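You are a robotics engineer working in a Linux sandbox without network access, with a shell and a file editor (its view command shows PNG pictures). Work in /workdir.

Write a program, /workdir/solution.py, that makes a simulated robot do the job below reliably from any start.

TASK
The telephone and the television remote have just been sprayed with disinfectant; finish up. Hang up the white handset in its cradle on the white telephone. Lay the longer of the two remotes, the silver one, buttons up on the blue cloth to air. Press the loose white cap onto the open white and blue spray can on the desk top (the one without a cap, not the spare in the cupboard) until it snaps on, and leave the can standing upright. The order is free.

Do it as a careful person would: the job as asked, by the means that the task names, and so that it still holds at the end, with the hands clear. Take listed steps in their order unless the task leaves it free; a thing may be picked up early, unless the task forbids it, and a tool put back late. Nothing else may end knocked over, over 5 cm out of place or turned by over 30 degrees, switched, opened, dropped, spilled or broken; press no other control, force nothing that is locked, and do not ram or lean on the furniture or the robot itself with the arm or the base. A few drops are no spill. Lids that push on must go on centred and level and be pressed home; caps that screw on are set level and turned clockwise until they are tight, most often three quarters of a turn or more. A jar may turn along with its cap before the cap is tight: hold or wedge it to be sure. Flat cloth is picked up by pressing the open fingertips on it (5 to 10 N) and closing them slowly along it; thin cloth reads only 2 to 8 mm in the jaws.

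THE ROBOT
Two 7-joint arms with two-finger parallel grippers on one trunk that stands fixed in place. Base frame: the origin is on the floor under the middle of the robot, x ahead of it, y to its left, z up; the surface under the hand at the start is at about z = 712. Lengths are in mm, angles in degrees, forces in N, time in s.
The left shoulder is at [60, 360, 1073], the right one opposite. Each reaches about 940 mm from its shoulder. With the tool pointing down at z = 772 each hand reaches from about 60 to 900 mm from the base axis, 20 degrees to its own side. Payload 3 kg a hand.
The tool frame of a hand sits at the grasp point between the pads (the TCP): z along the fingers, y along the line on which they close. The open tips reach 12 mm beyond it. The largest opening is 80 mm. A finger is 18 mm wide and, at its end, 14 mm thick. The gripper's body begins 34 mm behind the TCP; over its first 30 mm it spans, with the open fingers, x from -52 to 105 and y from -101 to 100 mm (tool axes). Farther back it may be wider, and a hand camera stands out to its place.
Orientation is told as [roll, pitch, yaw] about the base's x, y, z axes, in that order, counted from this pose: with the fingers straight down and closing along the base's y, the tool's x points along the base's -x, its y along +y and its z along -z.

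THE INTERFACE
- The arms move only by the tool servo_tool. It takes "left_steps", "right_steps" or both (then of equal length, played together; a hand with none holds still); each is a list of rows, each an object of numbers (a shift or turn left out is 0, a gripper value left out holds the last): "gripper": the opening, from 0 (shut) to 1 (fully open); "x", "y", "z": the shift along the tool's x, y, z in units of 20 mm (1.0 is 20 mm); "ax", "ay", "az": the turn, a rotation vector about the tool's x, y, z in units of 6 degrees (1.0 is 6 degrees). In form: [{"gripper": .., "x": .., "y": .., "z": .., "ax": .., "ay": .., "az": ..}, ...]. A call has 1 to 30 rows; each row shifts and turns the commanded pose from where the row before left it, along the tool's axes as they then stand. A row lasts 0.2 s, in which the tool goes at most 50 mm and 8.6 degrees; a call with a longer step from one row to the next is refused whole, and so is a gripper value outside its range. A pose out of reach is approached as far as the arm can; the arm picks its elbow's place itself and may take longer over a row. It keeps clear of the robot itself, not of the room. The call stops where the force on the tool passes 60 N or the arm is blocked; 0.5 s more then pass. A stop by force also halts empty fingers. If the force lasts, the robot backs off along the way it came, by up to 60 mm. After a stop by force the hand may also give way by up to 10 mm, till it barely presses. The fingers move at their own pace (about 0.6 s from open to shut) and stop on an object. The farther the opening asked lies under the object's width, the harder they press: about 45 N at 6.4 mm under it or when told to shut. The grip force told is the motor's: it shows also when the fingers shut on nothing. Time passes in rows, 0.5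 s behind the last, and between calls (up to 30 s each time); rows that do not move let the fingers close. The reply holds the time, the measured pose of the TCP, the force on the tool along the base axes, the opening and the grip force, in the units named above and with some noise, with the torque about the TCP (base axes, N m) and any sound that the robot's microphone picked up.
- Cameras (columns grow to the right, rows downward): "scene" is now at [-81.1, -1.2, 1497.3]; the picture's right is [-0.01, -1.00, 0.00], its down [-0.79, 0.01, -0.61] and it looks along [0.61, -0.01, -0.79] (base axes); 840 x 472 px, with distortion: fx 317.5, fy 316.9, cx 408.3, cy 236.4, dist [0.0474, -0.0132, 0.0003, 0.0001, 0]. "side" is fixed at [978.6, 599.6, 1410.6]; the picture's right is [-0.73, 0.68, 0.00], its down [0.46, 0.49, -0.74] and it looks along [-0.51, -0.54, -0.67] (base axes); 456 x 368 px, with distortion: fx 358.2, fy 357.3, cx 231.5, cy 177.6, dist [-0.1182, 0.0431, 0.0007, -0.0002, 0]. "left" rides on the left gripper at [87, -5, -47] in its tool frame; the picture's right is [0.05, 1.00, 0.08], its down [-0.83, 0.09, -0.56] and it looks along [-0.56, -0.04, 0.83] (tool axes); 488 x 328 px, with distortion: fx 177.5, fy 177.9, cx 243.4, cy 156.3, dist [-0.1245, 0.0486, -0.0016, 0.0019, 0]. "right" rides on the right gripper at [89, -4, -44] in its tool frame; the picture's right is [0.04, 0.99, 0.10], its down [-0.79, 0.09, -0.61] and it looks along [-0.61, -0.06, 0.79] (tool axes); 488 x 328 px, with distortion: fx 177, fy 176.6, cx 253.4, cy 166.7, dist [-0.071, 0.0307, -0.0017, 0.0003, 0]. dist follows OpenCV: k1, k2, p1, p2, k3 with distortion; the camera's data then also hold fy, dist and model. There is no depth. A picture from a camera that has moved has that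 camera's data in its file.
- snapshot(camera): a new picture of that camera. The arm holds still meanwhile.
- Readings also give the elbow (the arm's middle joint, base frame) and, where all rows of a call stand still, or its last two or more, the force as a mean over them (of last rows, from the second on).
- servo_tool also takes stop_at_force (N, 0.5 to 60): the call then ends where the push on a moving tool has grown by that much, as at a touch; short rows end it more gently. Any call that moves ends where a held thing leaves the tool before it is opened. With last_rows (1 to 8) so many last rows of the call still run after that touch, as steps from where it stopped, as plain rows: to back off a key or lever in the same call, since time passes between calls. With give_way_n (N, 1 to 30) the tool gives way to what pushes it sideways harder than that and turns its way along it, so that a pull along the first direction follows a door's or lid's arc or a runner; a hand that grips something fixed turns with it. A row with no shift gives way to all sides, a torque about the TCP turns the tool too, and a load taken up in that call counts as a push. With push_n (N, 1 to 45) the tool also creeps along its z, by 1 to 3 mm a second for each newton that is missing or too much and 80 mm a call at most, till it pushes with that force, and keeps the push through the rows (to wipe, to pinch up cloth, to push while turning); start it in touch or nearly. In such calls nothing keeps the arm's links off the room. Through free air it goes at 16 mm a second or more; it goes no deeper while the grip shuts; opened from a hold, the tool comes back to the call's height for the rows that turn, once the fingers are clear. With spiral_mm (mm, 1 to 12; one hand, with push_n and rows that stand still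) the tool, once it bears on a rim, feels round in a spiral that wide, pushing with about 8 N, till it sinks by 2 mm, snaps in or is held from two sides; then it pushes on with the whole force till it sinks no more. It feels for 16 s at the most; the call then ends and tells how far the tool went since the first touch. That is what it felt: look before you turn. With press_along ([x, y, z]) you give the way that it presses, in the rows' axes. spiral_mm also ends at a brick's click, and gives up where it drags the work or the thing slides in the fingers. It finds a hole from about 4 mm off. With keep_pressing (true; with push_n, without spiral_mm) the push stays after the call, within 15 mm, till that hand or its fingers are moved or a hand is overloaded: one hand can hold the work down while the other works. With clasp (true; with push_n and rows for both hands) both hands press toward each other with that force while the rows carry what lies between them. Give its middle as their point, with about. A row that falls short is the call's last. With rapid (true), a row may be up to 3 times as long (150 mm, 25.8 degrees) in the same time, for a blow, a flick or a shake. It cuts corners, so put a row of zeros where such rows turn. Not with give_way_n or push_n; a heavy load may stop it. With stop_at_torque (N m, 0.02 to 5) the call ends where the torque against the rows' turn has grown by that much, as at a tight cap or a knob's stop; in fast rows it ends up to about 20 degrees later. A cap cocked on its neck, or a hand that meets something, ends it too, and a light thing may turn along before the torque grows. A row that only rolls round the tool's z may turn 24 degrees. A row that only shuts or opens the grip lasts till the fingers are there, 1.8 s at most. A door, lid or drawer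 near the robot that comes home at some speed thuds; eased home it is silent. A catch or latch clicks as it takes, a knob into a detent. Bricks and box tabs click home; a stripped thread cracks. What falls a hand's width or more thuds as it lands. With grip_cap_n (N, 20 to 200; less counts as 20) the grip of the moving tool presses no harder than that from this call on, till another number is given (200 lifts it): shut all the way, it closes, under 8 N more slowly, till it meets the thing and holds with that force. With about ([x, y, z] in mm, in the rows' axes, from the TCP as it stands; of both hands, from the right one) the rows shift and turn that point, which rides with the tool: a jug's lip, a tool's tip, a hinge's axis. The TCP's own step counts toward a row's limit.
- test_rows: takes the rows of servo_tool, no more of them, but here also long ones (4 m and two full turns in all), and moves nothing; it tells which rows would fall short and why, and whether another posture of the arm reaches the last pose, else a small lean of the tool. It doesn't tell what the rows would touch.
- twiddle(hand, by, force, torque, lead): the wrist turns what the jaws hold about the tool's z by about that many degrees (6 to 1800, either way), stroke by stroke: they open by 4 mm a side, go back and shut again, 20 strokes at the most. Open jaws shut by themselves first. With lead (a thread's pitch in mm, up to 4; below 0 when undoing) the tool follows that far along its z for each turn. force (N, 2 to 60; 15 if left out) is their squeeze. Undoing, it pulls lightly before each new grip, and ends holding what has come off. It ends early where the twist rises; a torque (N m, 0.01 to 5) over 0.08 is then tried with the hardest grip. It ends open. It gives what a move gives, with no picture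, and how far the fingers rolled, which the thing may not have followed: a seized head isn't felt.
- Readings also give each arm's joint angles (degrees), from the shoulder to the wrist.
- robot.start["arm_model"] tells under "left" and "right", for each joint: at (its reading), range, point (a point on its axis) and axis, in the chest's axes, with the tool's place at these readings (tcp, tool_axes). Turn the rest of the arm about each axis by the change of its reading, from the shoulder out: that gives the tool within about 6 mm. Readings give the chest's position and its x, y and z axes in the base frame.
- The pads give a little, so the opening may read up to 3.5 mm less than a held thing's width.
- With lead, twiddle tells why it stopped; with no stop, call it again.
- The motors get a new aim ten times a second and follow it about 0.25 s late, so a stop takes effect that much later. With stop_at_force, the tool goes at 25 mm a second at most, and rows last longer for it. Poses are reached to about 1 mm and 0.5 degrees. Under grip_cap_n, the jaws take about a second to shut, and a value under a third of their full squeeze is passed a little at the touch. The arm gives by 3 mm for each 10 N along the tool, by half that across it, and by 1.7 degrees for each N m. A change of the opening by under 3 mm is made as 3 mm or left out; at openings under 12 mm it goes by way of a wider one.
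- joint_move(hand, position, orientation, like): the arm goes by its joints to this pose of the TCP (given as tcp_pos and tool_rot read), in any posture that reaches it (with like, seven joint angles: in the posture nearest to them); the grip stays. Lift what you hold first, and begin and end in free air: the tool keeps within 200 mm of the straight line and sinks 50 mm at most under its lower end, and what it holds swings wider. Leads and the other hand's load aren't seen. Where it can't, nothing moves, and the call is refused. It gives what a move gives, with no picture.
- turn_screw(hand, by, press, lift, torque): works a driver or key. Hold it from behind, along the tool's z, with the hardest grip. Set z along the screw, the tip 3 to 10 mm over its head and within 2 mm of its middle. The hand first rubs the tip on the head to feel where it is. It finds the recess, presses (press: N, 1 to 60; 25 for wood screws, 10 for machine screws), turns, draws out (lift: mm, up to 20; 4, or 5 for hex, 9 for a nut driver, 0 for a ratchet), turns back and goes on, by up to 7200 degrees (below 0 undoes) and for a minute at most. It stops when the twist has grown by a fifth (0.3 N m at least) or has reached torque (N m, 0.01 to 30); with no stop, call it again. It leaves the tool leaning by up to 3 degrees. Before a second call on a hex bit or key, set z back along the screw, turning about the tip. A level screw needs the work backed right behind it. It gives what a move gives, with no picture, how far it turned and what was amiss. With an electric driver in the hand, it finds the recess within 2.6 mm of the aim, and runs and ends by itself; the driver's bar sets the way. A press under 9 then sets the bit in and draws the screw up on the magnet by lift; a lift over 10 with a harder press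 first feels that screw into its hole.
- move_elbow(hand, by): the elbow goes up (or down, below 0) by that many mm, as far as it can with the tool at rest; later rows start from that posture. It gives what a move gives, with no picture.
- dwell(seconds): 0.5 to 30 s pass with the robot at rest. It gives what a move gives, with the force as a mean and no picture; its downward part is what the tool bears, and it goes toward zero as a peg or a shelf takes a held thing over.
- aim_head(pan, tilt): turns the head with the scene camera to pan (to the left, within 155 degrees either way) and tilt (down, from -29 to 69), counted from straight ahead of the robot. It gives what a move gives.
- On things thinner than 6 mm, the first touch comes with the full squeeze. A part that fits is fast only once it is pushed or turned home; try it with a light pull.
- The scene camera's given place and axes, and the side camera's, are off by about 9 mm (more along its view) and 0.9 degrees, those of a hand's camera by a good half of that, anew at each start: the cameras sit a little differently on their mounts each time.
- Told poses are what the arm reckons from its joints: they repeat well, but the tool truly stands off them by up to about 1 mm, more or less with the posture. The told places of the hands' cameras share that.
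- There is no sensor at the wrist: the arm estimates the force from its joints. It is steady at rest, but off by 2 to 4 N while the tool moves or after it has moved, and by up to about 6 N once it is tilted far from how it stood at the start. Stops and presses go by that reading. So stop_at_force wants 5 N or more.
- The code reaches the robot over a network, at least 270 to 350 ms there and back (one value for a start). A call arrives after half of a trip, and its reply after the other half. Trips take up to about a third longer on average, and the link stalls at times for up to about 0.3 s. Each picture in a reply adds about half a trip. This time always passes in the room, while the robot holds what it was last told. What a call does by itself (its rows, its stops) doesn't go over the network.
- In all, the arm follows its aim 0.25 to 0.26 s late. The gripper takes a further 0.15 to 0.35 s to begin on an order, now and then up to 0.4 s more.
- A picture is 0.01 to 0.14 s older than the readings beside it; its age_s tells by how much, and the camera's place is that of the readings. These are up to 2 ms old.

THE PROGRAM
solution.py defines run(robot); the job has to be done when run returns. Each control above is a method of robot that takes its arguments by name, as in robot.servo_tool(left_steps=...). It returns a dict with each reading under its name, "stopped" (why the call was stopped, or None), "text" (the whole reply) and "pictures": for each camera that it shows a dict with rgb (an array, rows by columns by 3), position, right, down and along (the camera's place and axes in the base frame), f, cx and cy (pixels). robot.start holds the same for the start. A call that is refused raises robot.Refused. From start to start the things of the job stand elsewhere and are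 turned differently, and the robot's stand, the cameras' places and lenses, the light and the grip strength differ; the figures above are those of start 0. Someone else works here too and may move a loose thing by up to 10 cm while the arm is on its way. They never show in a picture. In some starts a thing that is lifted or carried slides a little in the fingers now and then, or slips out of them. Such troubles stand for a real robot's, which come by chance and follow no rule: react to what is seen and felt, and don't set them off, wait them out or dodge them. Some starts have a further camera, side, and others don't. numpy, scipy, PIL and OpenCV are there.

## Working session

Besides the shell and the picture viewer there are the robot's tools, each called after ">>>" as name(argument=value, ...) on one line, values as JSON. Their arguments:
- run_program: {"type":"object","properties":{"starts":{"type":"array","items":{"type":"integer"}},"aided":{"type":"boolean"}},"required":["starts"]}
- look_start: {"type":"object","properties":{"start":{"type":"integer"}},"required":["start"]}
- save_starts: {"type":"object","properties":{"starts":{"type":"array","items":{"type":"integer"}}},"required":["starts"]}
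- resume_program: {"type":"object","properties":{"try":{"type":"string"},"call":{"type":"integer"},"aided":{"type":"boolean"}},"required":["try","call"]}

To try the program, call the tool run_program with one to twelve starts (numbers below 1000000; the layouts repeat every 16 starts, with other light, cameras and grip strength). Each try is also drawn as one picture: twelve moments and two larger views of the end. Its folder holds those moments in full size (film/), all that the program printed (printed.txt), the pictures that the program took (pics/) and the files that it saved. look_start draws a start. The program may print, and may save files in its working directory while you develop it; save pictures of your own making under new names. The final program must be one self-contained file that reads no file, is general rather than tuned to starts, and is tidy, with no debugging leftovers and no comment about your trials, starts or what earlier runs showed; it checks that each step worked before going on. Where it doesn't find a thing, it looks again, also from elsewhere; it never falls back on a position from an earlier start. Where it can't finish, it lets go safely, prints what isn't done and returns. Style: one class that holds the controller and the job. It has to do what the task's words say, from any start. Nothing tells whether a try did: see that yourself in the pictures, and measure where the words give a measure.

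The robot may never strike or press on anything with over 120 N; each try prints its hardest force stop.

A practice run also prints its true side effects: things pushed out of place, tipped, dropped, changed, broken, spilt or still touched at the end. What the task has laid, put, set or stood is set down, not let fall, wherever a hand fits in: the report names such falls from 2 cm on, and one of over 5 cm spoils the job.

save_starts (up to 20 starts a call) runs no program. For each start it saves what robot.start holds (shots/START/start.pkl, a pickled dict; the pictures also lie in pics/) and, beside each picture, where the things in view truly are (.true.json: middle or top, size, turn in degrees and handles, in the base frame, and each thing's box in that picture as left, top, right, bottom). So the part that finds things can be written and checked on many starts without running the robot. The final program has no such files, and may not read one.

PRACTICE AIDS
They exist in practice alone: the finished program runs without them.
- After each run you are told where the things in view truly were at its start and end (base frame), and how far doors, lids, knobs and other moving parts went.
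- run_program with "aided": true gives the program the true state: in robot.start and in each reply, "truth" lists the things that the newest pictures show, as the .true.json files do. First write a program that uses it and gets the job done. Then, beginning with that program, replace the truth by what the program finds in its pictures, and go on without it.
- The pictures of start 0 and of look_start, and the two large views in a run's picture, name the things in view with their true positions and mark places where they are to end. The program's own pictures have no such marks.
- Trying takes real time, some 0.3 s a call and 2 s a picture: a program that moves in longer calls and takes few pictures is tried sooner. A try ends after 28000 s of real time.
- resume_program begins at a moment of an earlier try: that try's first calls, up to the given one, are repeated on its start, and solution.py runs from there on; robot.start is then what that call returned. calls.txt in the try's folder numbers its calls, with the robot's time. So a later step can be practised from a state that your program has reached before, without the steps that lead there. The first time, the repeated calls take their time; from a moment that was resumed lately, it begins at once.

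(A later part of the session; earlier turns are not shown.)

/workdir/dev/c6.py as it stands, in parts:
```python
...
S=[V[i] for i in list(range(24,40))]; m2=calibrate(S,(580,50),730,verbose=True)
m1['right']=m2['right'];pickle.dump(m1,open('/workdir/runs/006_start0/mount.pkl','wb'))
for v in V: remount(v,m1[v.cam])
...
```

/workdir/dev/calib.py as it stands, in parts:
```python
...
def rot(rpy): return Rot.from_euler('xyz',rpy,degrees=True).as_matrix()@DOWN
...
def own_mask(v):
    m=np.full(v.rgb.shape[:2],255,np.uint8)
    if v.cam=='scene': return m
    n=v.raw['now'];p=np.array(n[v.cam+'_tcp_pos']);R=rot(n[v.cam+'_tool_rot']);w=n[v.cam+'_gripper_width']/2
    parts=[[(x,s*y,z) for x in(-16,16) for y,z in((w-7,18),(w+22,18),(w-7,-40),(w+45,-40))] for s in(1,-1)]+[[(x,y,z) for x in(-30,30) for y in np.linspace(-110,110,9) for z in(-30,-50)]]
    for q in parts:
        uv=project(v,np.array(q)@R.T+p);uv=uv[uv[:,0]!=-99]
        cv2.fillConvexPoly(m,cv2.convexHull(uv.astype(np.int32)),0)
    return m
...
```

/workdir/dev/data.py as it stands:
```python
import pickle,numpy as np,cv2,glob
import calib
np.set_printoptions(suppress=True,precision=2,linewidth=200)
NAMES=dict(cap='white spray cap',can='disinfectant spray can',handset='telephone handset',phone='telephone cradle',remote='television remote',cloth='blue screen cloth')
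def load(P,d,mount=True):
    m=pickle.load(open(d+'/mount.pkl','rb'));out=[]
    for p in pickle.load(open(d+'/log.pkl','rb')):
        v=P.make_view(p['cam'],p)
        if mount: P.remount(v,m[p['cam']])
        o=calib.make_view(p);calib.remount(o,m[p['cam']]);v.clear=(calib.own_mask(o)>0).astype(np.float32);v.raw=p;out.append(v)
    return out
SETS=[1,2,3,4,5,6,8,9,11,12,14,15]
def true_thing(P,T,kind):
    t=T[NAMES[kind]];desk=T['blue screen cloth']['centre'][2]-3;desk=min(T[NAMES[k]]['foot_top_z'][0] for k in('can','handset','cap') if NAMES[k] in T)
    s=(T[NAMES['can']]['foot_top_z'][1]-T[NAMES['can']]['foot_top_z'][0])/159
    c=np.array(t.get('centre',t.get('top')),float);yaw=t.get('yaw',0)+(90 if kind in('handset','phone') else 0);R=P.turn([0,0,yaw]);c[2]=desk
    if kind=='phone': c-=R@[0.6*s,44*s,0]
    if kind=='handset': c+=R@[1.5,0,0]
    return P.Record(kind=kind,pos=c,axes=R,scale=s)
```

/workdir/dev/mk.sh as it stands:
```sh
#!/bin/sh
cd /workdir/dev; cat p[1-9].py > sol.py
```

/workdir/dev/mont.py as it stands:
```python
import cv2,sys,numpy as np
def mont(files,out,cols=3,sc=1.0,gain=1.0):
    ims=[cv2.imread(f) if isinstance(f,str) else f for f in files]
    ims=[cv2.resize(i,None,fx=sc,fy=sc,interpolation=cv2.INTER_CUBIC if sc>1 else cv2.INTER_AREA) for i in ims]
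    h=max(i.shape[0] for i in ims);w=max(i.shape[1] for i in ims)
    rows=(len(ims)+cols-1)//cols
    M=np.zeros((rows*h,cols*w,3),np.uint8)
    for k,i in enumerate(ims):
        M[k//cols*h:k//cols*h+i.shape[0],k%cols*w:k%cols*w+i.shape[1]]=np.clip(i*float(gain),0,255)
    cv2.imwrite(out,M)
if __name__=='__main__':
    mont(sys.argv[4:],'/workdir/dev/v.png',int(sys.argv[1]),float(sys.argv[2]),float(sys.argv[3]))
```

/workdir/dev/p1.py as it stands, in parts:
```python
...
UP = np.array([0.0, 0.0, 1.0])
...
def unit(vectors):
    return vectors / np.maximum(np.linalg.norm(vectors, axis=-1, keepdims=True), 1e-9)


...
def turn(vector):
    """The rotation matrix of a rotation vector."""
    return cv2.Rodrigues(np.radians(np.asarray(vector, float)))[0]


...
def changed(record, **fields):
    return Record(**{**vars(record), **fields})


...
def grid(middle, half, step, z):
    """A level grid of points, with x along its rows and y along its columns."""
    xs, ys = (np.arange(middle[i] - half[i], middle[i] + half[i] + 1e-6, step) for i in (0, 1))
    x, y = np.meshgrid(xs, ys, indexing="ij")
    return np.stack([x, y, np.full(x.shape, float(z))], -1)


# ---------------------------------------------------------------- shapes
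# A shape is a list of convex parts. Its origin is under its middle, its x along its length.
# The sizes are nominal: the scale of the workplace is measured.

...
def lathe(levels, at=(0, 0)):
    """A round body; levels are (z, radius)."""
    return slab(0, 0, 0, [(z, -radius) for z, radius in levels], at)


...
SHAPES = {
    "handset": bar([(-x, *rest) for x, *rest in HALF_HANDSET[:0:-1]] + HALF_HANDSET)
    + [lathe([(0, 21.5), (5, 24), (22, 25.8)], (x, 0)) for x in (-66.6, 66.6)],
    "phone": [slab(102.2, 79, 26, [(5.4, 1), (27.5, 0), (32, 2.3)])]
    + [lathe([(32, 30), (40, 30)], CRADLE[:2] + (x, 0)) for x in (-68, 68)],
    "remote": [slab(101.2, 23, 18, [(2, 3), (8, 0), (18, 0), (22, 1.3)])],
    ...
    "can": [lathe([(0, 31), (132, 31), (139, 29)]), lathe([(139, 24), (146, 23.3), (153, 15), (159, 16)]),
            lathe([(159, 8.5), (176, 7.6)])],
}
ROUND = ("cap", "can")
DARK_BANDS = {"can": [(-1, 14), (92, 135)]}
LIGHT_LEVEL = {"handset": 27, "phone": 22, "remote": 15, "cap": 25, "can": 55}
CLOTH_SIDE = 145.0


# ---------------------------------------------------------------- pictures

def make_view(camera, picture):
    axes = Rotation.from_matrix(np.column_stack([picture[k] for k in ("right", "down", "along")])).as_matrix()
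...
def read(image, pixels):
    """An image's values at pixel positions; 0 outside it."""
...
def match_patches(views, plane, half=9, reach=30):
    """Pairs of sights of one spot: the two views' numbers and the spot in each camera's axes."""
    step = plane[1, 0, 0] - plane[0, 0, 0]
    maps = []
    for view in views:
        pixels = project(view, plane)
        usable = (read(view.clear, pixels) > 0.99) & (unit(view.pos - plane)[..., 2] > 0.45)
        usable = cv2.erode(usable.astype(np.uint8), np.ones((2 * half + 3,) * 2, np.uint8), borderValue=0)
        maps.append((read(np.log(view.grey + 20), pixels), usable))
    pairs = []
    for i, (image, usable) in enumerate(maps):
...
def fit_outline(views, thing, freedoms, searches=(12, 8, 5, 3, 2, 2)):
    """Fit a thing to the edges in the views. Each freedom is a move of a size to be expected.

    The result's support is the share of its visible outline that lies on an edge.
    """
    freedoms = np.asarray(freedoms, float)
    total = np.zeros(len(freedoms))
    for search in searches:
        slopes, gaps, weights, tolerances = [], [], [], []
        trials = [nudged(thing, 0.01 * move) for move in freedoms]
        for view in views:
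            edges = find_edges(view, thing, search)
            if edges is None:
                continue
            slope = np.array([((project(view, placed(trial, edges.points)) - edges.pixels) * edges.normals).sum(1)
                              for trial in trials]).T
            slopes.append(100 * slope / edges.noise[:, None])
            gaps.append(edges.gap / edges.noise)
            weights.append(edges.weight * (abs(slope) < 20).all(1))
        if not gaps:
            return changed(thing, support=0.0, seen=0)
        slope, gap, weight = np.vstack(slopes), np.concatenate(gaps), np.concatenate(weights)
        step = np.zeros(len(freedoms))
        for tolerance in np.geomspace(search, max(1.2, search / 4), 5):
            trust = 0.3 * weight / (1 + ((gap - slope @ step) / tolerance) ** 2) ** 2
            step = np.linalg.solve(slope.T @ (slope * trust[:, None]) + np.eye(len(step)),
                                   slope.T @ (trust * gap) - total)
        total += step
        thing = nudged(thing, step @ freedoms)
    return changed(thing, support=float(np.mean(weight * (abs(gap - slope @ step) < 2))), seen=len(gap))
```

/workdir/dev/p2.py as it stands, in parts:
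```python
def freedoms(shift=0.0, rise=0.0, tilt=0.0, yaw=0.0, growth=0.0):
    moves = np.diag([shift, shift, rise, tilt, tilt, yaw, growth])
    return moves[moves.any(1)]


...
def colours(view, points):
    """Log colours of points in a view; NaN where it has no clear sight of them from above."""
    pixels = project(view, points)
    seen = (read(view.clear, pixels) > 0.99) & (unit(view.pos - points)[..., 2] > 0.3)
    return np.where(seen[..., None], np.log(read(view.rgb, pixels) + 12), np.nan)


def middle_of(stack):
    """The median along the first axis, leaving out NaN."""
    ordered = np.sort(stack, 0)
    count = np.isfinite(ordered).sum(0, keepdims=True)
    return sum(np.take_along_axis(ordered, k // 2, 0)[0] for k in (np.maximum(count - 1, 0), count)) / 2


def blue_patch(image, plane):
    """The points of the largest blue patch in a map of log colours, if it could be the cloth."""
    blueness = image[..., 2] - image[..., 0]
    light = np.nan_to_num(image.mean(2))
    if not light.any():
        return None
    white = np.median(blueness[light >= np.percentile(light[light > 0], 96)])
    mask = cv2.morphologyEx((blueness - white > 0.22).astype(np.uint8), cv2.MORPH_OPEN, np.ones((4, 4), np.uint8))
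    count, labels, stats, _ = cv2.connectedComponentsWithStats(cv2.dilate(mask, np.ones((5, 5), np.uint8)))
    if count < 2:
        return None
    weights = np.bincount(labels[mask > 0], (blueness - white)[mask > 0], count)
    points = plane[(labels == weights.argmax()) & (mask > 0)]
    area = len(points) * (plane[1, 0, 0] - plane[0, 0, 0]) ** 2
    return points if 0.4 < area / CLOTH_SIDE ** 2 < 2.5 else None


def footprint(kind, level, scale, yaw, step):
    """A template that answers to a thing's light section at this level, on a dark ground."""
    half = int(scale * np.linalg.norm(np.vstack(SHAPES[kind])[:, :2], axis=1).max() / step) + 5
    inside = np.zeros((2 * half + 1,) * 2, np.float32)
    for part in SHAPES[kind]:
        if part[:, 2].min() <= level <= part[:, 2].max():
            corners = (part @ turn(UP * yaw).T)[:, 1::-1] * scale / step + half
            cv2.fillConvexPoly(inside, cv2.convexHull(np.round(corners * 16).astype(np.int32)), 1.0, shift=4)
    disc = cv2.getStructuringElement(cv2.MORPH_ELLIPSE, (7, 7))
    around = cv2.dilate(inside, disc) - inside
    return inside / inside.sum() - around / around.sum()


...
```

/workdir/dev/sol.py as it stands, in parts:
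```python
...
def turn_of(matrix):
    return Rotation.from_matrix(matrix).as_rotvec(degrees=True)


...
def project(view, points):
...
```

View /workdir/dev/v.png

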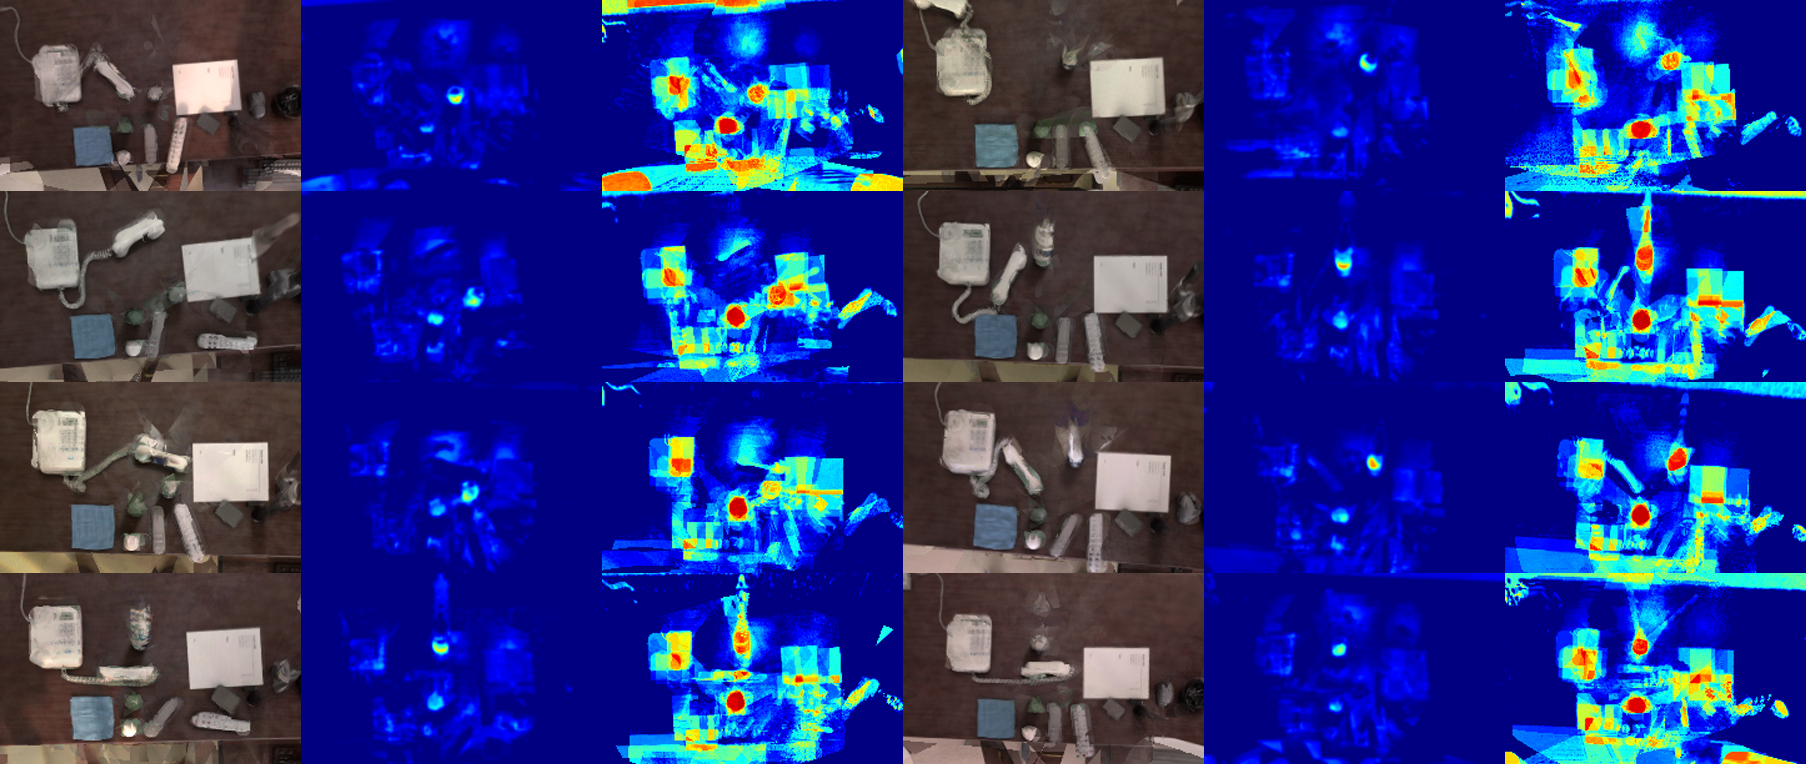

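```bash
cd /workdir/dev && python3 - <<'E'
s=open('p2.py').read()
i=s.index('def footprint(')
s=s[:i]+'''def footprint(kind, scale, yaw, step):
    """A template that answers to a light thing on a dark ground."""
    radius = scale * np.linalg.norm(np.vstack(SHAPES[kind])[:, :2], axis=1).max()
    border = round((9 + 0.1 * radius) / step)
    half = int(radius / step) + border + 1
    inside = np.zeros((2 * half + 1,) * 2, np.float32)
    for part in SHAPES[kind]:
        corners = (part @ turn(UP * yaw).T)[:, 1::-1] * scale / step + half
        cv2.fillConvexPoly(inside, cv2.convexHull(np.round(corners * 16).astype(np.int32)), 1.0, shift=4)
    around = cv2.dilate(inside, cv2.getStructuringElement(cv2.MORPH_ELLIPSE, (2 * border + 1,) * 2)) - inside
    return inside / inside.sum() - around / around.sum()


def light_likeness(views, kind, desk, scale, yaws):
    """For each yaw and each point of the desk: how much it looks as if this light thing lay there."""
    maps = [colours(view, desk + UP * 0.62 * scale * height_of(kind)).mean(2) for view in views]
    light = middle_of([m - np.nanpercentile(m, 25) if np.isfinite(m).any() else m for m in maps])
    light = np.clip(np.nan_to_num(light, nan=0.4), 0, None).astype(np.float32)
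    return np.array([cv2.filter2D(light, -1, footprint(kind, scale, yaw, spacing_of(desk))) for yaw in yaws])


def can_likeness(views, kind, desk, scale):
    """For each point of the desk: how well the colours above it match those of this can."""
    cues = []
    for view in views:
        ground = colours(view, desk).reshape(-1, 3)
        if np.isnan(ground).all():
            continue
        toward = unit((view.pos - desk) * [1, 1, 0])
        tones = np.array([colours(view, desk + scale * (UP * z + toward * radius)) for z, radius in CAN_FRONT[kind]])
        red, green, blue = np.moveaxis(tones - np.nanpercentile(ground, 35, axis=0), -1, 0)
        light = (red + green + blue) / 3
        if kind == "can":
            label, band, top = light[:3].mean(0), light[3:5].mean(0), light[5:].mean(0)
            cue = np.min([label, top, label - band + 0.1, 1.5 * (blue - red)[3:5].mean(0)], 0)
        elif kind == "green can":
            cue = 1.5 * np.sort(2 * green - red - blue - 0.15, 0)[:3].mean(0)
        else:
            cue = np.sort(np.minimum(3 * (green - red), 2 * (0.25 - light)), 0)[:3].mean(0)
        cues.append(np.clip(cue, 0, 0.5))
    likeness = np.nansum(cues, 0) / (np.isfinite(cues).sum(0) + 0.5) + np.zeros(desk.shape[:2])
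    return cv2.GaussianBlur(likeness, (0, 0), 10 / spacing_of(desk))[None]


def candidates(views, kind, desk, scale, count=5):
    """The likeliest poses of a thing that stands on one of these points of the desk."""
    yaws = np.arange(0, 1 if kind in ROUND else 180, 7.5)
    scores = can_likeness(views, kind, desk, scale) if kind in CAN_FRONT else \\
        light_likeness(views, kind, desk, scale, yaws)
    best = scores.max(0)
    peaks = map(tuple, np.argwhere((best == maximum_filter(best, 13)) & (best > 0.08)))
    return [Record(kind=kind, pos=desk[at], axes=turn(UP * yaws[scores[:, at[0], at[1]].argmax()]), scale=scale,
                   likeness=best[at]) for at in sorted(peaks, key=lambda at: -best[at])[:count]]
'''
s=s.replace("(plane[1, 0, 0] - plane[0, 0, 0]) ** 2","spacing_of(plane) ** 2")
open('p2.py','w').write(s)
s=open('p1.py').read()
s=s.replace('''            lathe([(159, 8.5), (176, 7.6)])],
''','''            lathe([(159, 8.5), (176, 7.6)])],
    "green can": [lathe([(0, 31), (147, 31)])],
    "black can": [lathe([(0, 25), (168, 25)])],
''').replace('ROUND = ("cap", "can")','ROUND = ("cap", "can", "green can", "black can")')
s=s.replace('LIGHT_LEVEL = {"handset": 27, "phone": 22, "remote": 15, "cap": 25, "can": 55}\n','''CAN_FRONT = {"can": [(25, 30), (50, 30), (80, 30), (103, 30), (122, 30), (146, 22), (167, 8)],
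             "green can": [(z, 28) for z in (15, 50, 90, 120, 140)] + [(147, -22)],
             "black can": [(z, 22) for z in (12, 40, 70, 100, 130, 160)]}
''')
s=s.replace('''CLOTH_SIDE = 145.0
''','''CLOTH_SIDE = 145.0


def height_of(kind):
    return np.vstack(SHAPES[kind])[:, 2].max()
''')
s=s.replace('''    return np.stack([x, y, np.full(x.shape, float(z))], -1)
''','''    return np.stack([x, y, np.full(x.shape, float(z))], -1)


def spacing_of(plane):
    return plane[1, 0, 0] - plane[0, 0, 0]
''').replace("step = plane[1, 0, 0] - plane[0, 0, 0]","step = spacing_of(plane)")
s=s.replace("slopes, gaps, weights, tolerances = [], [], [], []","slopes, gaps, weights, points = [], [], [], []").replace('''            weights.append(edges.weight * (abs(slope) < 20).all(1))
''','''            weights.append(edges.weight * (abs(slope) < 20).all(1))
            points.append(edges.points)
''').replace('''    return changed(thing, support=float(np.mean(weight * (abs(gap - slope @ step) < 2))), seen=len(gap))
''','''    on_edge = weight * (abs(gap - slope @ step) < 2)
    support = on_edge.mean()
    if thing.kind not in ROUND:
        lengthwise = np.vstack(points)[:, 0] / np.vstack(SHAPES[thing.kind])[:, 0].max()
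        ends = [np.mean([*on_edge[end], support, support]) for end in (lengthwise > 0.85, lengthwise < -0.85)]
        support = min(support, (support + min(ends) + 0.15) / 2)
    return changed(thing, support=float(support), seen=len(gap))
''')
open('p1.py','w').write(s)
s=open('data.py').read()
s=s.replace("cloth='blue screen cloth')","cloth='blue screen cloth');NAMES['green can']='green fogger can';NAMES['black can']='black cleaner cap'")
open('data.py','w').write(s)
E
./mk.sh; cat > t2.py <<'E'
import sol,time
from sol import *
from data import *
from mont import mont
R={}
for s in SETS:
    d=f'/workdir/runs/008_start{s}'
    A=load(sol,d);V=[v for v in A if v.raw['tag']=='survey'];T=A[-1].raw['truth'];cl=T['blue screen cloth']['centre']
    for kind in SHAPES:
        if kind=='cap': continue
        tt=true_thing(sol,T,kind);t=time.time()
        C=candidates(V,kind,grid((cl[0]+200,cl[1]-200),(400,620),4,tt.pos[2]),tt.scale);t1=time.time()
        out=[]
        if kind[-4:]==' can': out=[f"{c.likeness:.2f} {c.pos[:2]-tt.pos[:2]}" for c in C[:2]]
        else:
          F=sorted([fit_outline(V,c,freedoms(10,1,0,5*(kind not in ROUND),0.002),(12,7,4,2)) for c in C],key=lambda f:-f.support)
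          for f in F[:2]:
            e=np.linalg.norm((f.pos-tt.pos)[:2])
            out.append(f"{'*' if e<15 else ' '}{f.likeness:.2f}/{f.support:.2f}"+(f"(e{e:.1f})" if e<15 else ''))
        R.setdefault(kind,[]).append(f'{s}:'+' '.join(out))
for k in R: print(k,' | '.join(R[k]))
E
python3 t2.py
```

```text
handset 1:*0.93/0.95(e1.2)  0.83/0.31 | 2:*0.88/0.87(e2.4)  0.60/0.23 | 3:*0.80/0.76(e1.3)  0.48/0.26 | 4:*0.83/0.94(e1.4)  0.63/0.26 | 5:*0.92/0.92(e0.4)  0.65/0.23 | 6:*0.98/0.90(e0.8)  0.53/0.22 | 8:*0.72/0.68(e0.3)  0.51/0.25 | 9:*0.92/0.95(e1.1)  0.50/0.26 | 11:*1.01/0.95(e0.9)  0.52/0.26 | 12:*0.90/0.85(e1.0)  0.60/0.22 | 14:*0.88/0.76(e0.8)  0.50/0.29 | 15:*0.89/0.91(e1.1)  0.53/0.23
phone 1:*0.74/0.91(e1.3)  0.63/0.29 | 2:*0.75/0.77(e1.2)  0.60/0.36 | 3:*0.87/0.95(e1.8)  0.45/0.21 | 4:*0.79/0.91(e1.0)  0.53/0.27 | 5:*0.88/0.97(e0.6)  0.61/0.29 | 6:*0.86/0.93(e1.4)  0.58/0.23 | 8:*0.90/0.90(e0.3)  0.56/0.22 | 9:*0.76/0.83(e1.0)  0.58/0.31 | 11:*0.77/0.84(e0.6)  0.56/0.34 | 12:*0.76/0.72(e1.6)  0.58/0.26 | 14:*0.86/0.85(e0.9)  0.63/0.24 | 15:*0.84/0.96(e0.8)  0.58/0.30
remote 1:*0.87/0.86(e0.6)  0.81/0.31 | 2:*0.65/0.72(e0.4)  0.51/0.26 | 3:*0.72/0.76(e0.3)  0.51/0.35 | 4:*0.77/0.81(e1.1)  0.46/0.25 | 5:*0.65/0.63(e0.4)  0.54/0.28 | 6:*0.66/0.76(e1.3)  0.51/0.33 | 8:*0.74/0.84(e1.4)  0.58/0.34 | 9:*0.68/0.74(e0.1)  0.52/0.34 | 11:*0.76/0.83(e0.7)  0.52/0.34 | 12:*0.70/0.75(e1.2)  0.54/0.24 | 14:*0.85/0.85(e1.8)  0.56/0.37 | 15:*0.56/0.61(e0.8)  0.50/0.37
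can 1:*0.31/0.80(e0.5)  0.13/0.09 | 2:*0.29/0.77(e0.1)  0.14/0.07 | 3:*0.39/0.54(e1.3)  0.14/0.08 | 4:*0.31/0.61(e0.8)  0.17/0.08 | 5:*0.23/0.89(e0.5)  0.16/0.05 | 6:*0.35/0.77(e0.2)  0.13/0.11 | 8:*0.29/0.68(e0.6)  0.14/0.10 | 9:*0.38/0.77(e0.9)  0.16/0.20 | 11:*0.36/0.72(e0.3)  0.14/0.52 | 12:*0.40/0.83(e0.4)  0.13/0.48 | 14:*0.31/0.79(e1.4)  0.12/0.50 | 15:*0.26/0.87(e0.9)  0.12/0.07
green can 1:0.18 [5. 1.] | 2:0.23 [ 9. -3.] 0.11 [-99. 133.] | 3:0.22 [-1. -1.] | 4:0.18 [-7. -2.] | 5:0.12 [-6.  1.] 0.08 [  -2. -107.] | 6:0.26 [-5.  1.] 0.17 [-209.    1.] | 8:0.19 [-2. -1.] 0.08 [-206.  455.] | 9:0.20 [-3. -2.] | 11:0.17 [-5. -1.] 0.11 [-145.  483.] | 12:0.16 [-6.  3.] | 14:0.25 [-3.  3.] | 15:0.21 [-2.  4.] 0.10 [-14. 108.]
black can 1:0.15 [-155. -109.] 0.15 [-147. -257.] | 2:0.14 [ 12. -23.] 0.10 [-248.  -15.] | 3:0.25 [ 2. -2.] 0.20 [  30. -186.] | 4:0.19 [ 16. -13.] 0.18 [-260.  715.] | 5:0.16 [-192. -126.] 0.16 [-212. -222.] | 6:0.20 [15. -8.] 0.18 [-205. -100.] | 8:0.17 [14. -5.] 0.16 [-206.  -89.] | 9:0.17 [  51. -189.] 0.16 [  55. -153.] | 11:0.22 [ 7. -3.] 0.19 [-197.  -47.] | 12:0.24 [  5. -15.] 0.18 [  77. -179.] | 14:0.20 [11. -8.] 0.11 [  47. -112.] | 15:0.22 [ 5. -6.] 0.19 [-183. -106.]
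```

```bash
cd /workdir/dev
cat > t3.py <<'E'
import sol,time
from sol import *
from data import *
from mont import mont
V=load(sol,'/workdir/runs/006_start0')
L=pickle.load(open('/workdir/runs/004_start0/log.pkl','rb'))
ims=[V[i].raw['rgb'][...,::-1] for i in (15,16,17,18,20,21,22,23,41,44)]+[L[i]['rgb'][...,::-1] for i in (4,6)]
mont(ims,'v.png',3,1.0,1.5)
E
python3 t3.py
```

```text
(no output)
```

View /workdir/dev/v.png

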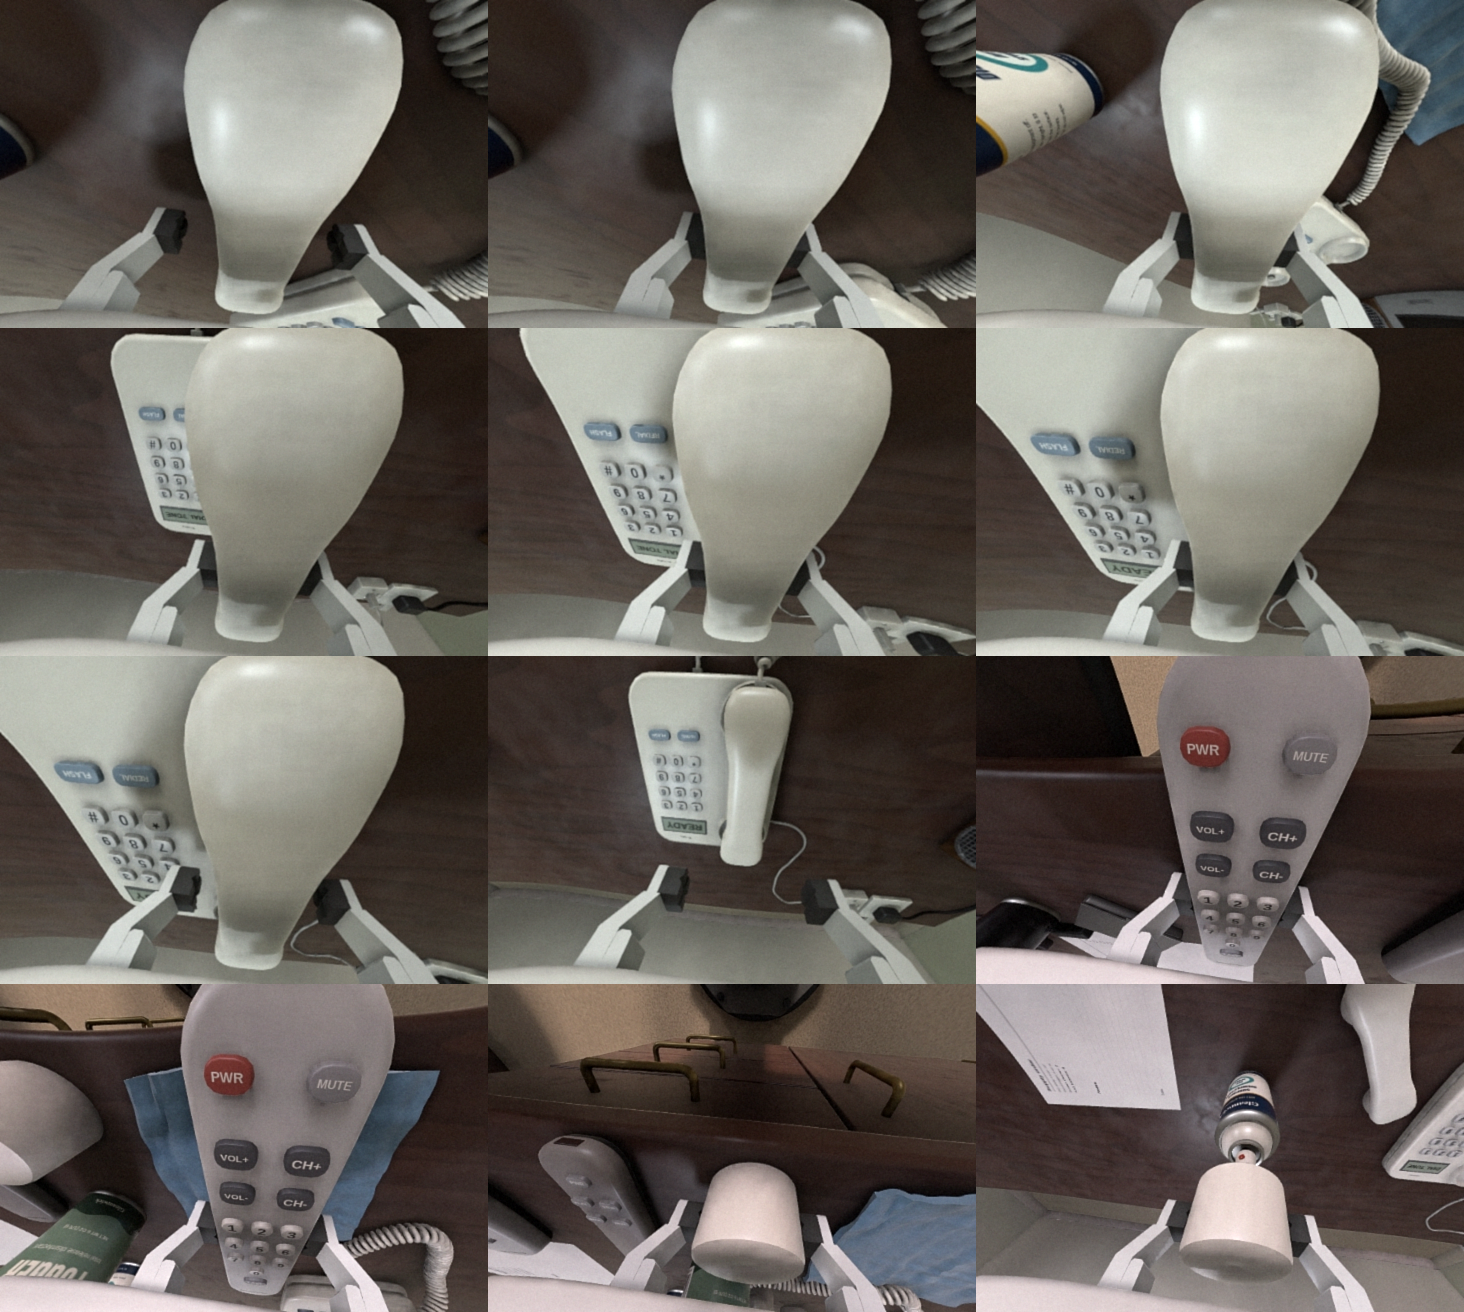

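```bash
cd /workdir/dev && cat > t4.py <<'E'
import sol,time,shutil
from sol import *
from data import *
shutil.copy('/workdir/runs/006_start0/mount.pkl','/workdir/runs/004_start0/mount.pkl')
V=load(sol,'/workdir/runs/006_start0');W=load(sol,'/workdir/runs/004_start0')
rng=np.random.default_rng(0)
for kind,vs in(('handset',[V[i] for i in(16,17,18,19,20,21)]),('remote',[V[i] for i in(40,41,44)]),('cap',[W[i] for i in(3,4,6,8,10)])):
    n=vs[0].raw['now'];h=vs[0].camera;p0=np.array(n[h+'_tcp_pos']);R0=calib.rot(n[h+'_tool_rot'])
    t=true_thing(sol,V[0].raw['truth']|V[14].raw['truth'] if kind=='handset' else V[39].raw['truth'],kind);t.pos[2]=712
    rel=R0.T@(t.pos-p0);Rr=R0.T@t.axes
    for v in vs:
        n=v.raw['now'];p=np.array(n[h+'_tcp_pos']);R=calib.rot(n[h+'_tool_rot']);out=[]
        F=np.array([[*R[:,0]*6,0,0,0,0],[*R[:,1]*1.5,0,0,0,0],[*R[:,2]*6,0,0,0,0],[0,0,0,*R[:,1]*4,0],[0,0,0,*R[:,2]*0.7,0]])
        for off in([0,0,0],[8,8,4],[-8,8,-4],[-8,-8,3],[10,-6,-4]):
            g=changed(t,pos=p+R@(rel+[off[0],0,off[1]]),axes=R@turn([0,off[2],0])@Rr)
            f=fit_outline([v],g,F,(14,12,10,8,6,4,3,2))
            out.append(f"{(R.T@(f.pos-p)-rel).round(1)} {turn_of(R.T@f.axes@Rr.T)[1]:.1f} {f.support:.2f}")
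        print(kind,*out,sep=' | ')
E
python3 t4.py
```

```text
handset | [-0.8 -0.4 -0.1] -0.1 0.93 | [-0.6 -0.4  0.5] 0.5 0.94 | [-0.8 -0.4 -0.2] -0.1 0.93 | [-0.9 -0.5 -0.4] -0.3 0.93 | [-1.  -0.5 -0.8] -0.7 0.95
handset | [-0.6 -0.7  0.3] 0.0 0.85 | [-0.2 -0.7  1.2] 0.8 0.86 | [-0.7 -0.8 -0.1] -0.3 0.86 | [-3.   2.1 -6.6] 0.8 0.33 | [-0.8 -0.8 -0.5] -0.6 0.87
handset | [-0.4 -1.4 -0.9] 0.6 0.59 | [ 0.2 -1.1  1.2] 2.4 0.62 | [ 1.2 -3.8  0. ] 4.6 0.60 | [ 1.1 -4.  -0.3] 4.3 0.61 | [ 0.9 -4.2 -1. ] 3.8 0.62
handset | [ 2.1 -0.4  6.7] 4.8 0.33 | [ 3.6 -0.4  7.8] 5.8 0.38 | [-0.9  0.7 10.8] 5.1 0.41 | [-1.6 -0.2  0.4] -0.4 0.24 | [ 1.2 -1.2 -4.4] -2.5 0.23
handset | [-0.5 -0.2  0.4] 0.1 0.79 | [-0.2 -0.1  1.5] 1.1 0.76 | [-0.6 -0.2  0.3] 0.0 0.79 | [-0.6 -0.2  0.2] -0.0 0.79 | [-0.7 -0.3 -0.1] -0.2 0.79
handset | [-0.5 -0.4 -0.2] -0.1 0.89 | [-0.2 -0.3  0.8] 0.8 0.90 | [-0.5 -0.4 -0.2] -0.1 0.91 | [-0.6 -0.4 -0.4] -0.2 0.91 | [-0.6 -0.4 -0.6] -0.4 0.90
remote | [ 0.6  0.6 -0.2] 1.1 0.72 | [ 0.6  0.6 -0.2] 1.1 0.72 | [ 1.4  0.1 -1.1] 3.2 0.68 | [ 0.6  0.6 -0.2] 1.1 0.72 | [10.   0.6 -0.4] 1.1 0.53
remote | [ 0.2  0.9 -0.5] 0.4 0.65 | [ 4.1 -1.   9. ] 10.2 0.38 | [ 0.7 -1.  -3.4] 1.5 0.61 | [ 0.1  0.9 -0.7] 0.3 0.66 | [15.   0.9  6.1] 9.6 0.32
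remote | [-0.2  0.8 -0.7] 0.5 0.96 | [-0.1  0.8  0.1] 1.2 0.96 | [-0.2  0.8 -0.8] 0.5 0.96 | [-2.9  3.6 -6. ] 2.6 0.36 | [-0.3  0.7 -1.2] 0.2 0.98
cap | [ 0.2  0.6 -0.5] 0.3 0.97 | [-6.   0.7 12.6] 12.0 0.59 | [-11.9   0.6  16.3] 5.7 0.46 | [ 0.1  0.6 -0.2] 1.1 1.00 | [ 2.5  0.5 -5.6] -4.7 0.97
cap | [ 0.   0.5 -0.3] 0.4 1.00 | [-4.4  0.6  9.4] 9.5 0.53 | [-2.4  0.5  2.3] 0.0 0.53 | [ 0.1  0.5 -0.1] 1.1 1.00 | [ 2.3  0.4 -5.3] -4.6 1.00
cap | [ 0.5  0.8 -0.4] 0.4 0.79 | [-0.1  0.4 20.7] 14.6 0.28 | [-6.8  0.8  9.9] 3.2 0.39 | [ 0.5  0.7 -0.1] 1.2 0.82 | [ 2.7  0.7 -5.2] -4.7 0.85
cap | [ 0.   0.  -0.7] 0.1 0.99 | [-11.    0.1  22.9] 19.8 0.59 | [-0.6  0.1 -0.2] -0.6 0.99 | [-0.1  0.  -0.2] 0.9 0.99 | [ 2.2 -0.  -5.3] -4.7 0.96
cap | [0.7 0.5 9.6] -3.1 0.37 | [ 8.5  1.9 20.1] 6.0 0.53 | [-5.7  1.9 17. ] -6.2 0.46 | [1.2 0.4 9.3] -2.1 0.36 | [0.8 0.5 9.4] -3.6 0.38
```

```bash
cd /workdir/dev && cat > t3.py <<'E'
import sol,time
from sol import *
from data import *
from mont import mont
W=load(sol,'/workdir/runs/004_start0');ims=[]
for i in (7,9,12,14):
    v=W[i];n=v.raw['now'];p=np.array(n['right_tcp_pos']);R=calib.rot(n['right_tool_rot']);print((v.pos-p)@R)
    im=cv2.resize(np.clip(v.raw['rgb'][...,::-1]*1.8,0,255).astype(np.uint8),None,fx=1.6,fy=1.6,interpolation=cv2.INTER_CUBIC)
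    for (lo,hi),col in zip([((-22,-101,-100),(22,101,-34)),((-52,-30,-100),(-22,30,-50)),((70,-25,-80),(105,18,-36))],[(0,0,255),(0,255,0),(255,200,0)]):
        C=np.array(list(product(*zip(lo,hi))),float)
        for a in range(8):
            for b in range(a):
                if (C[a]!=C[b]).sum()==1:
                    q=project(v,np.linspace(C[a],C[b],10)@R.T+p)
                    if (q[:,0]!=-99).all(): cv2.polylines(im,[(q*1.6+0.3).round().astype(np.int32)],False,col,1)
    ims.append(im)
mont(ims,'v.png',2)
E
python3 t3.py
```

```text
[  9.3  261.11  75.52]
[  7.8  259.09  53.32]
[ 11.35 260.72  11.84]
[ 14.17 259.61   9.84]
```

View /workdir/dev/v.png

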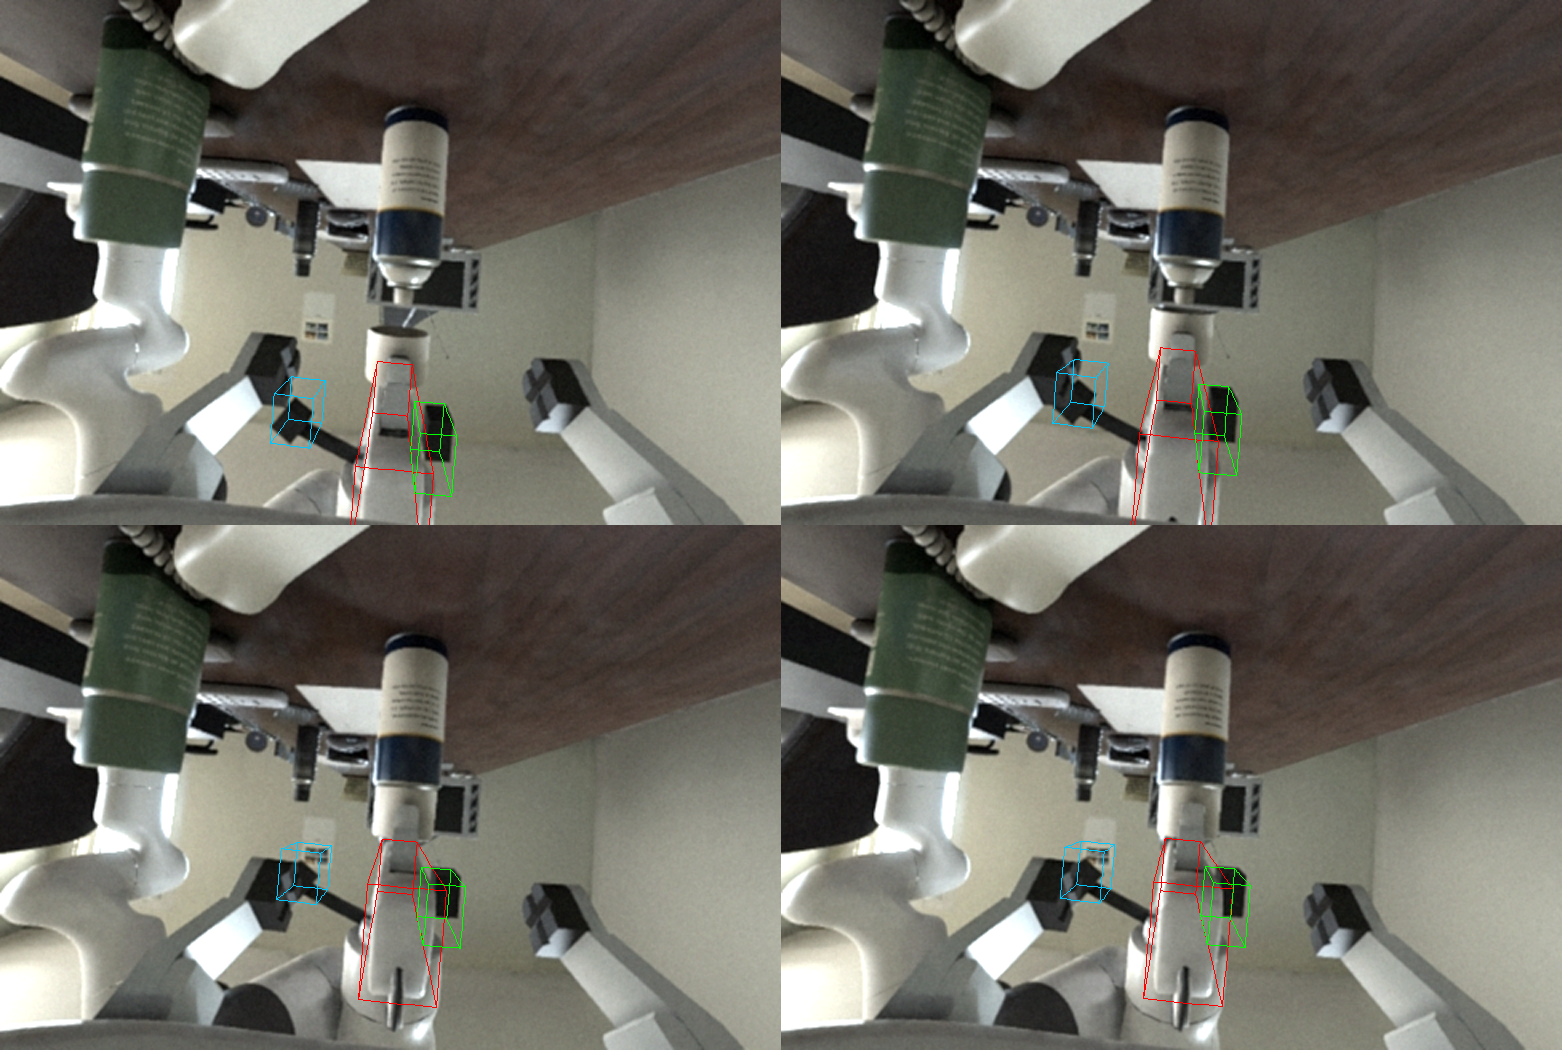

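```bash
cd /workdir
ls runs/007_start42; cat runs/007_start42/*.txt | grep -v "^[0-9]* *\(servo\|snap\|dwell\)" | cut -c1-210 | tail -42; python3 -c "
import sys;sys.path.insert(0,'dev')
import pickle
for s in range(16):
    d=pickle.load(open(f'shots/{s}/start.pkl','rb'));print(s,d['left_tcp_pos'],d['right_tcp_pos'],d['chest position'])"
```

```text
calls.txt
film
film.png
log.pkl
out.txt
pics
printed.txt
solution.py
31.4 above [623. -31. 939.] w 54.2   in hand [-0.  0.  5.] tilt 0
37.1 set [623. -30. 898.] w 54.2 stopped in row 15 (right hand): the force on the tool changed by as much as was asked; the commanded pose now   in hand [0. 0. 6.] tilt 0
push 8 [-3.0, 0.0, 7.8] [623.5, -30.3, 897.6] {}
push 14 [-3.7, -0.9, 14.4] [624.0, -29.6, 897.5] {}
push 20 [-4.9, -0.2, 19.4] [624.0, -29.6, 897.5] {}
push 26 [-7.3, -1.8, 27.0] [625.0, -28.9, 897.6] {}
push 32 [-8.6, -2.6, 31.7] [625.5, -28.8, 897.5] {}
push 38 [-7.2, -1.6, 36.1] [625.5, -28.5, 896.6] {'heard': 'snap'}
49.1 open [626. -29. 896.] w 68.2   in hand [1. 1. 5.] tilt 0
51.2 away [620. -32. 966.] w 68.2  
54.3 up [620. -32. 966.] w 80.0  
57.5 over television remote [ 368. -198.  967.] w 80.0  
60.3 down [ 368. -199.  868.] w 80.0  
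62.8 down [ 368. -198.  798.] w 80.0  
65.0 down [ 369. -198.  742.] w 80.0  
67.7 grip [ 369. -198.  743.] w 47.6   in hand [2. 1. 5.] tilt 0
71.5 lift [ 368. -199.  965.] w 47.6   in hand [1. 1. 5.] tilt 0
77.0 carry [381. 193. 966.] w 47.2   in hand [5. 1. 9.] tilt 2
80.8 above [387. 192. 791.] w 47.2   in hand [ 8.  0. 12.] tilt 2
86.3 set [389. 192. 756.] w 47.2 stopped in row 14 (right hand): the force on the tool changed by as much as was asked; the commanded pose now   in hand [ 8.  0. 13.] tilt 2
88.3 open [388. 192. 756.] w 68.2   in hand [ 7.  1. 14.] tilt 0
91.0 away [381. 191. 986.] w 68.2  
96.4 park [ 400. -519. 1101.] w 68.2  
100.5 up [400. 520. 966.] w 80.0  
104.3 over telephone handset [659. 146. 966.] w 80.0  
107.0 down [660. 147. 878.] w 80.0  
109.6 down [659. 145. 808.] w 80.0  
111.8 down [658. 146. 756.] w 80.0  
114.3 grip [658. 147. 756.] w 38.6   in hand [0. 0. 8.] tilt 0
116.6 lift [659. 146. 839.] w 0.0 stopped in row 5 (left hand): the held thing left the tool; the commanded pose is now the measured one  in hand [ 2.  1. 91.] tilt 0
121.3 up [659. 146. 966.] w 79.6  
123.1 over telephone handset [657. 146. 967.] w 79.6  
125.9 down [657. 147. 878.] w 79.6  
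128.3 down [657. 146. 808.] w 79.6  
130.6 down [657. 148. 756.] w 79.6  
133.1 grip [657. 148. 756.] w 38.6   in hand [-0.  0.  8.] tilt 0
136.8 lift [657. 148. 966.] w 38.6   in hand [ 0. -0.  8.] tilt 0
140.3 carry [667. 355. 965.] w 38.6   in hand [-0.  1.  8.] tilt 0
143.7 above [666. 355. 833.] w 38.6   in hand [ 1. -0.  8.] tilt 0
149.4 set [668. 357. 788.] w 38.6 stopped in row 16 (left hand): the force on the tool changed by as much as was asked; the commanded pose now l {'heard': 'click'} in hand [-0.  0.  8.] tilt 0
151.5 open [668. 357. 788.] w 67.9   in hand [-0.  0.  8.] tilt 0
153.9 away [666. 356. 986.] w 67.9  
0 [441.2, 264.5, 1076.6] [521.7, -145.7, 1007.0] [0.0, 0.0, 1073.0]
1 [545.5, 333.6, 990.8] [650.6, -209.6, 1037.8] [0.1, 0.0, 1073.1]
2 [432.3, 554.5, 1099.2] [524.5, -411.6, 1174.0] [0.0, 0.3, 1073.2]
3 [556.7, 241.8, 1111.4] [557.7, -189.3, 1026.2] [-0.0, 0.1, 1073.1]
4 [484.8, 25.3, 1137.9] [545.4, -388.1, 1203.0] [0.1, -0.0, 1072.9]
5 [470.8, 211.3, 1048.1] [608.7, -148.0, 1012.7] [0.1, -0.0, 1073.0]
6 [651.4, 219.7, 1162.1] [586.0, -185.7, 1193.4] [0.1, -0.0, 1073.1]
7 [526.5, 157.5, 1125.1] [602.0, -326.4, 1181.4] [-0.2, 0.0, 1073.0]
8 [617.7, 264.3, 1174.8] [512.5, -308.9, 1120.6] [0.1, 0.0, 1073.1]
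9 [624.2, 140.6, 1145.5] [498.2, -317.4, 1120.0] [-0.0, -0.0, 1072.9]
10 [446.0, 308.0, 1022.5] [604.4, -103.4, 1032.5] [0.1, -0.0, 1073.0]
11 [600.8, 126.8, 1048.8] [474.6, -223.3, 1113.5] [0.2, -0.1, 1073.0]
12 [605.6, 324.7, 1132.4] [505.5, -205.8, 1134.8] [-0.1, -0.1, 1073.0]
13 [634.9, 105.7, 1176.0] [449.5, -342.2, 1186.7] [-0.0, 0.2, 1073.0]
14 [513.8, 219.6, 1134.1] [549.0, -203.8, 1154.5] [0.1, 0.1, 1072.9]
15 [615.6, 280.1, 1048.0] [603.4, -293.1, 1000.7] [0.1, 0.1, 1073.2]
```

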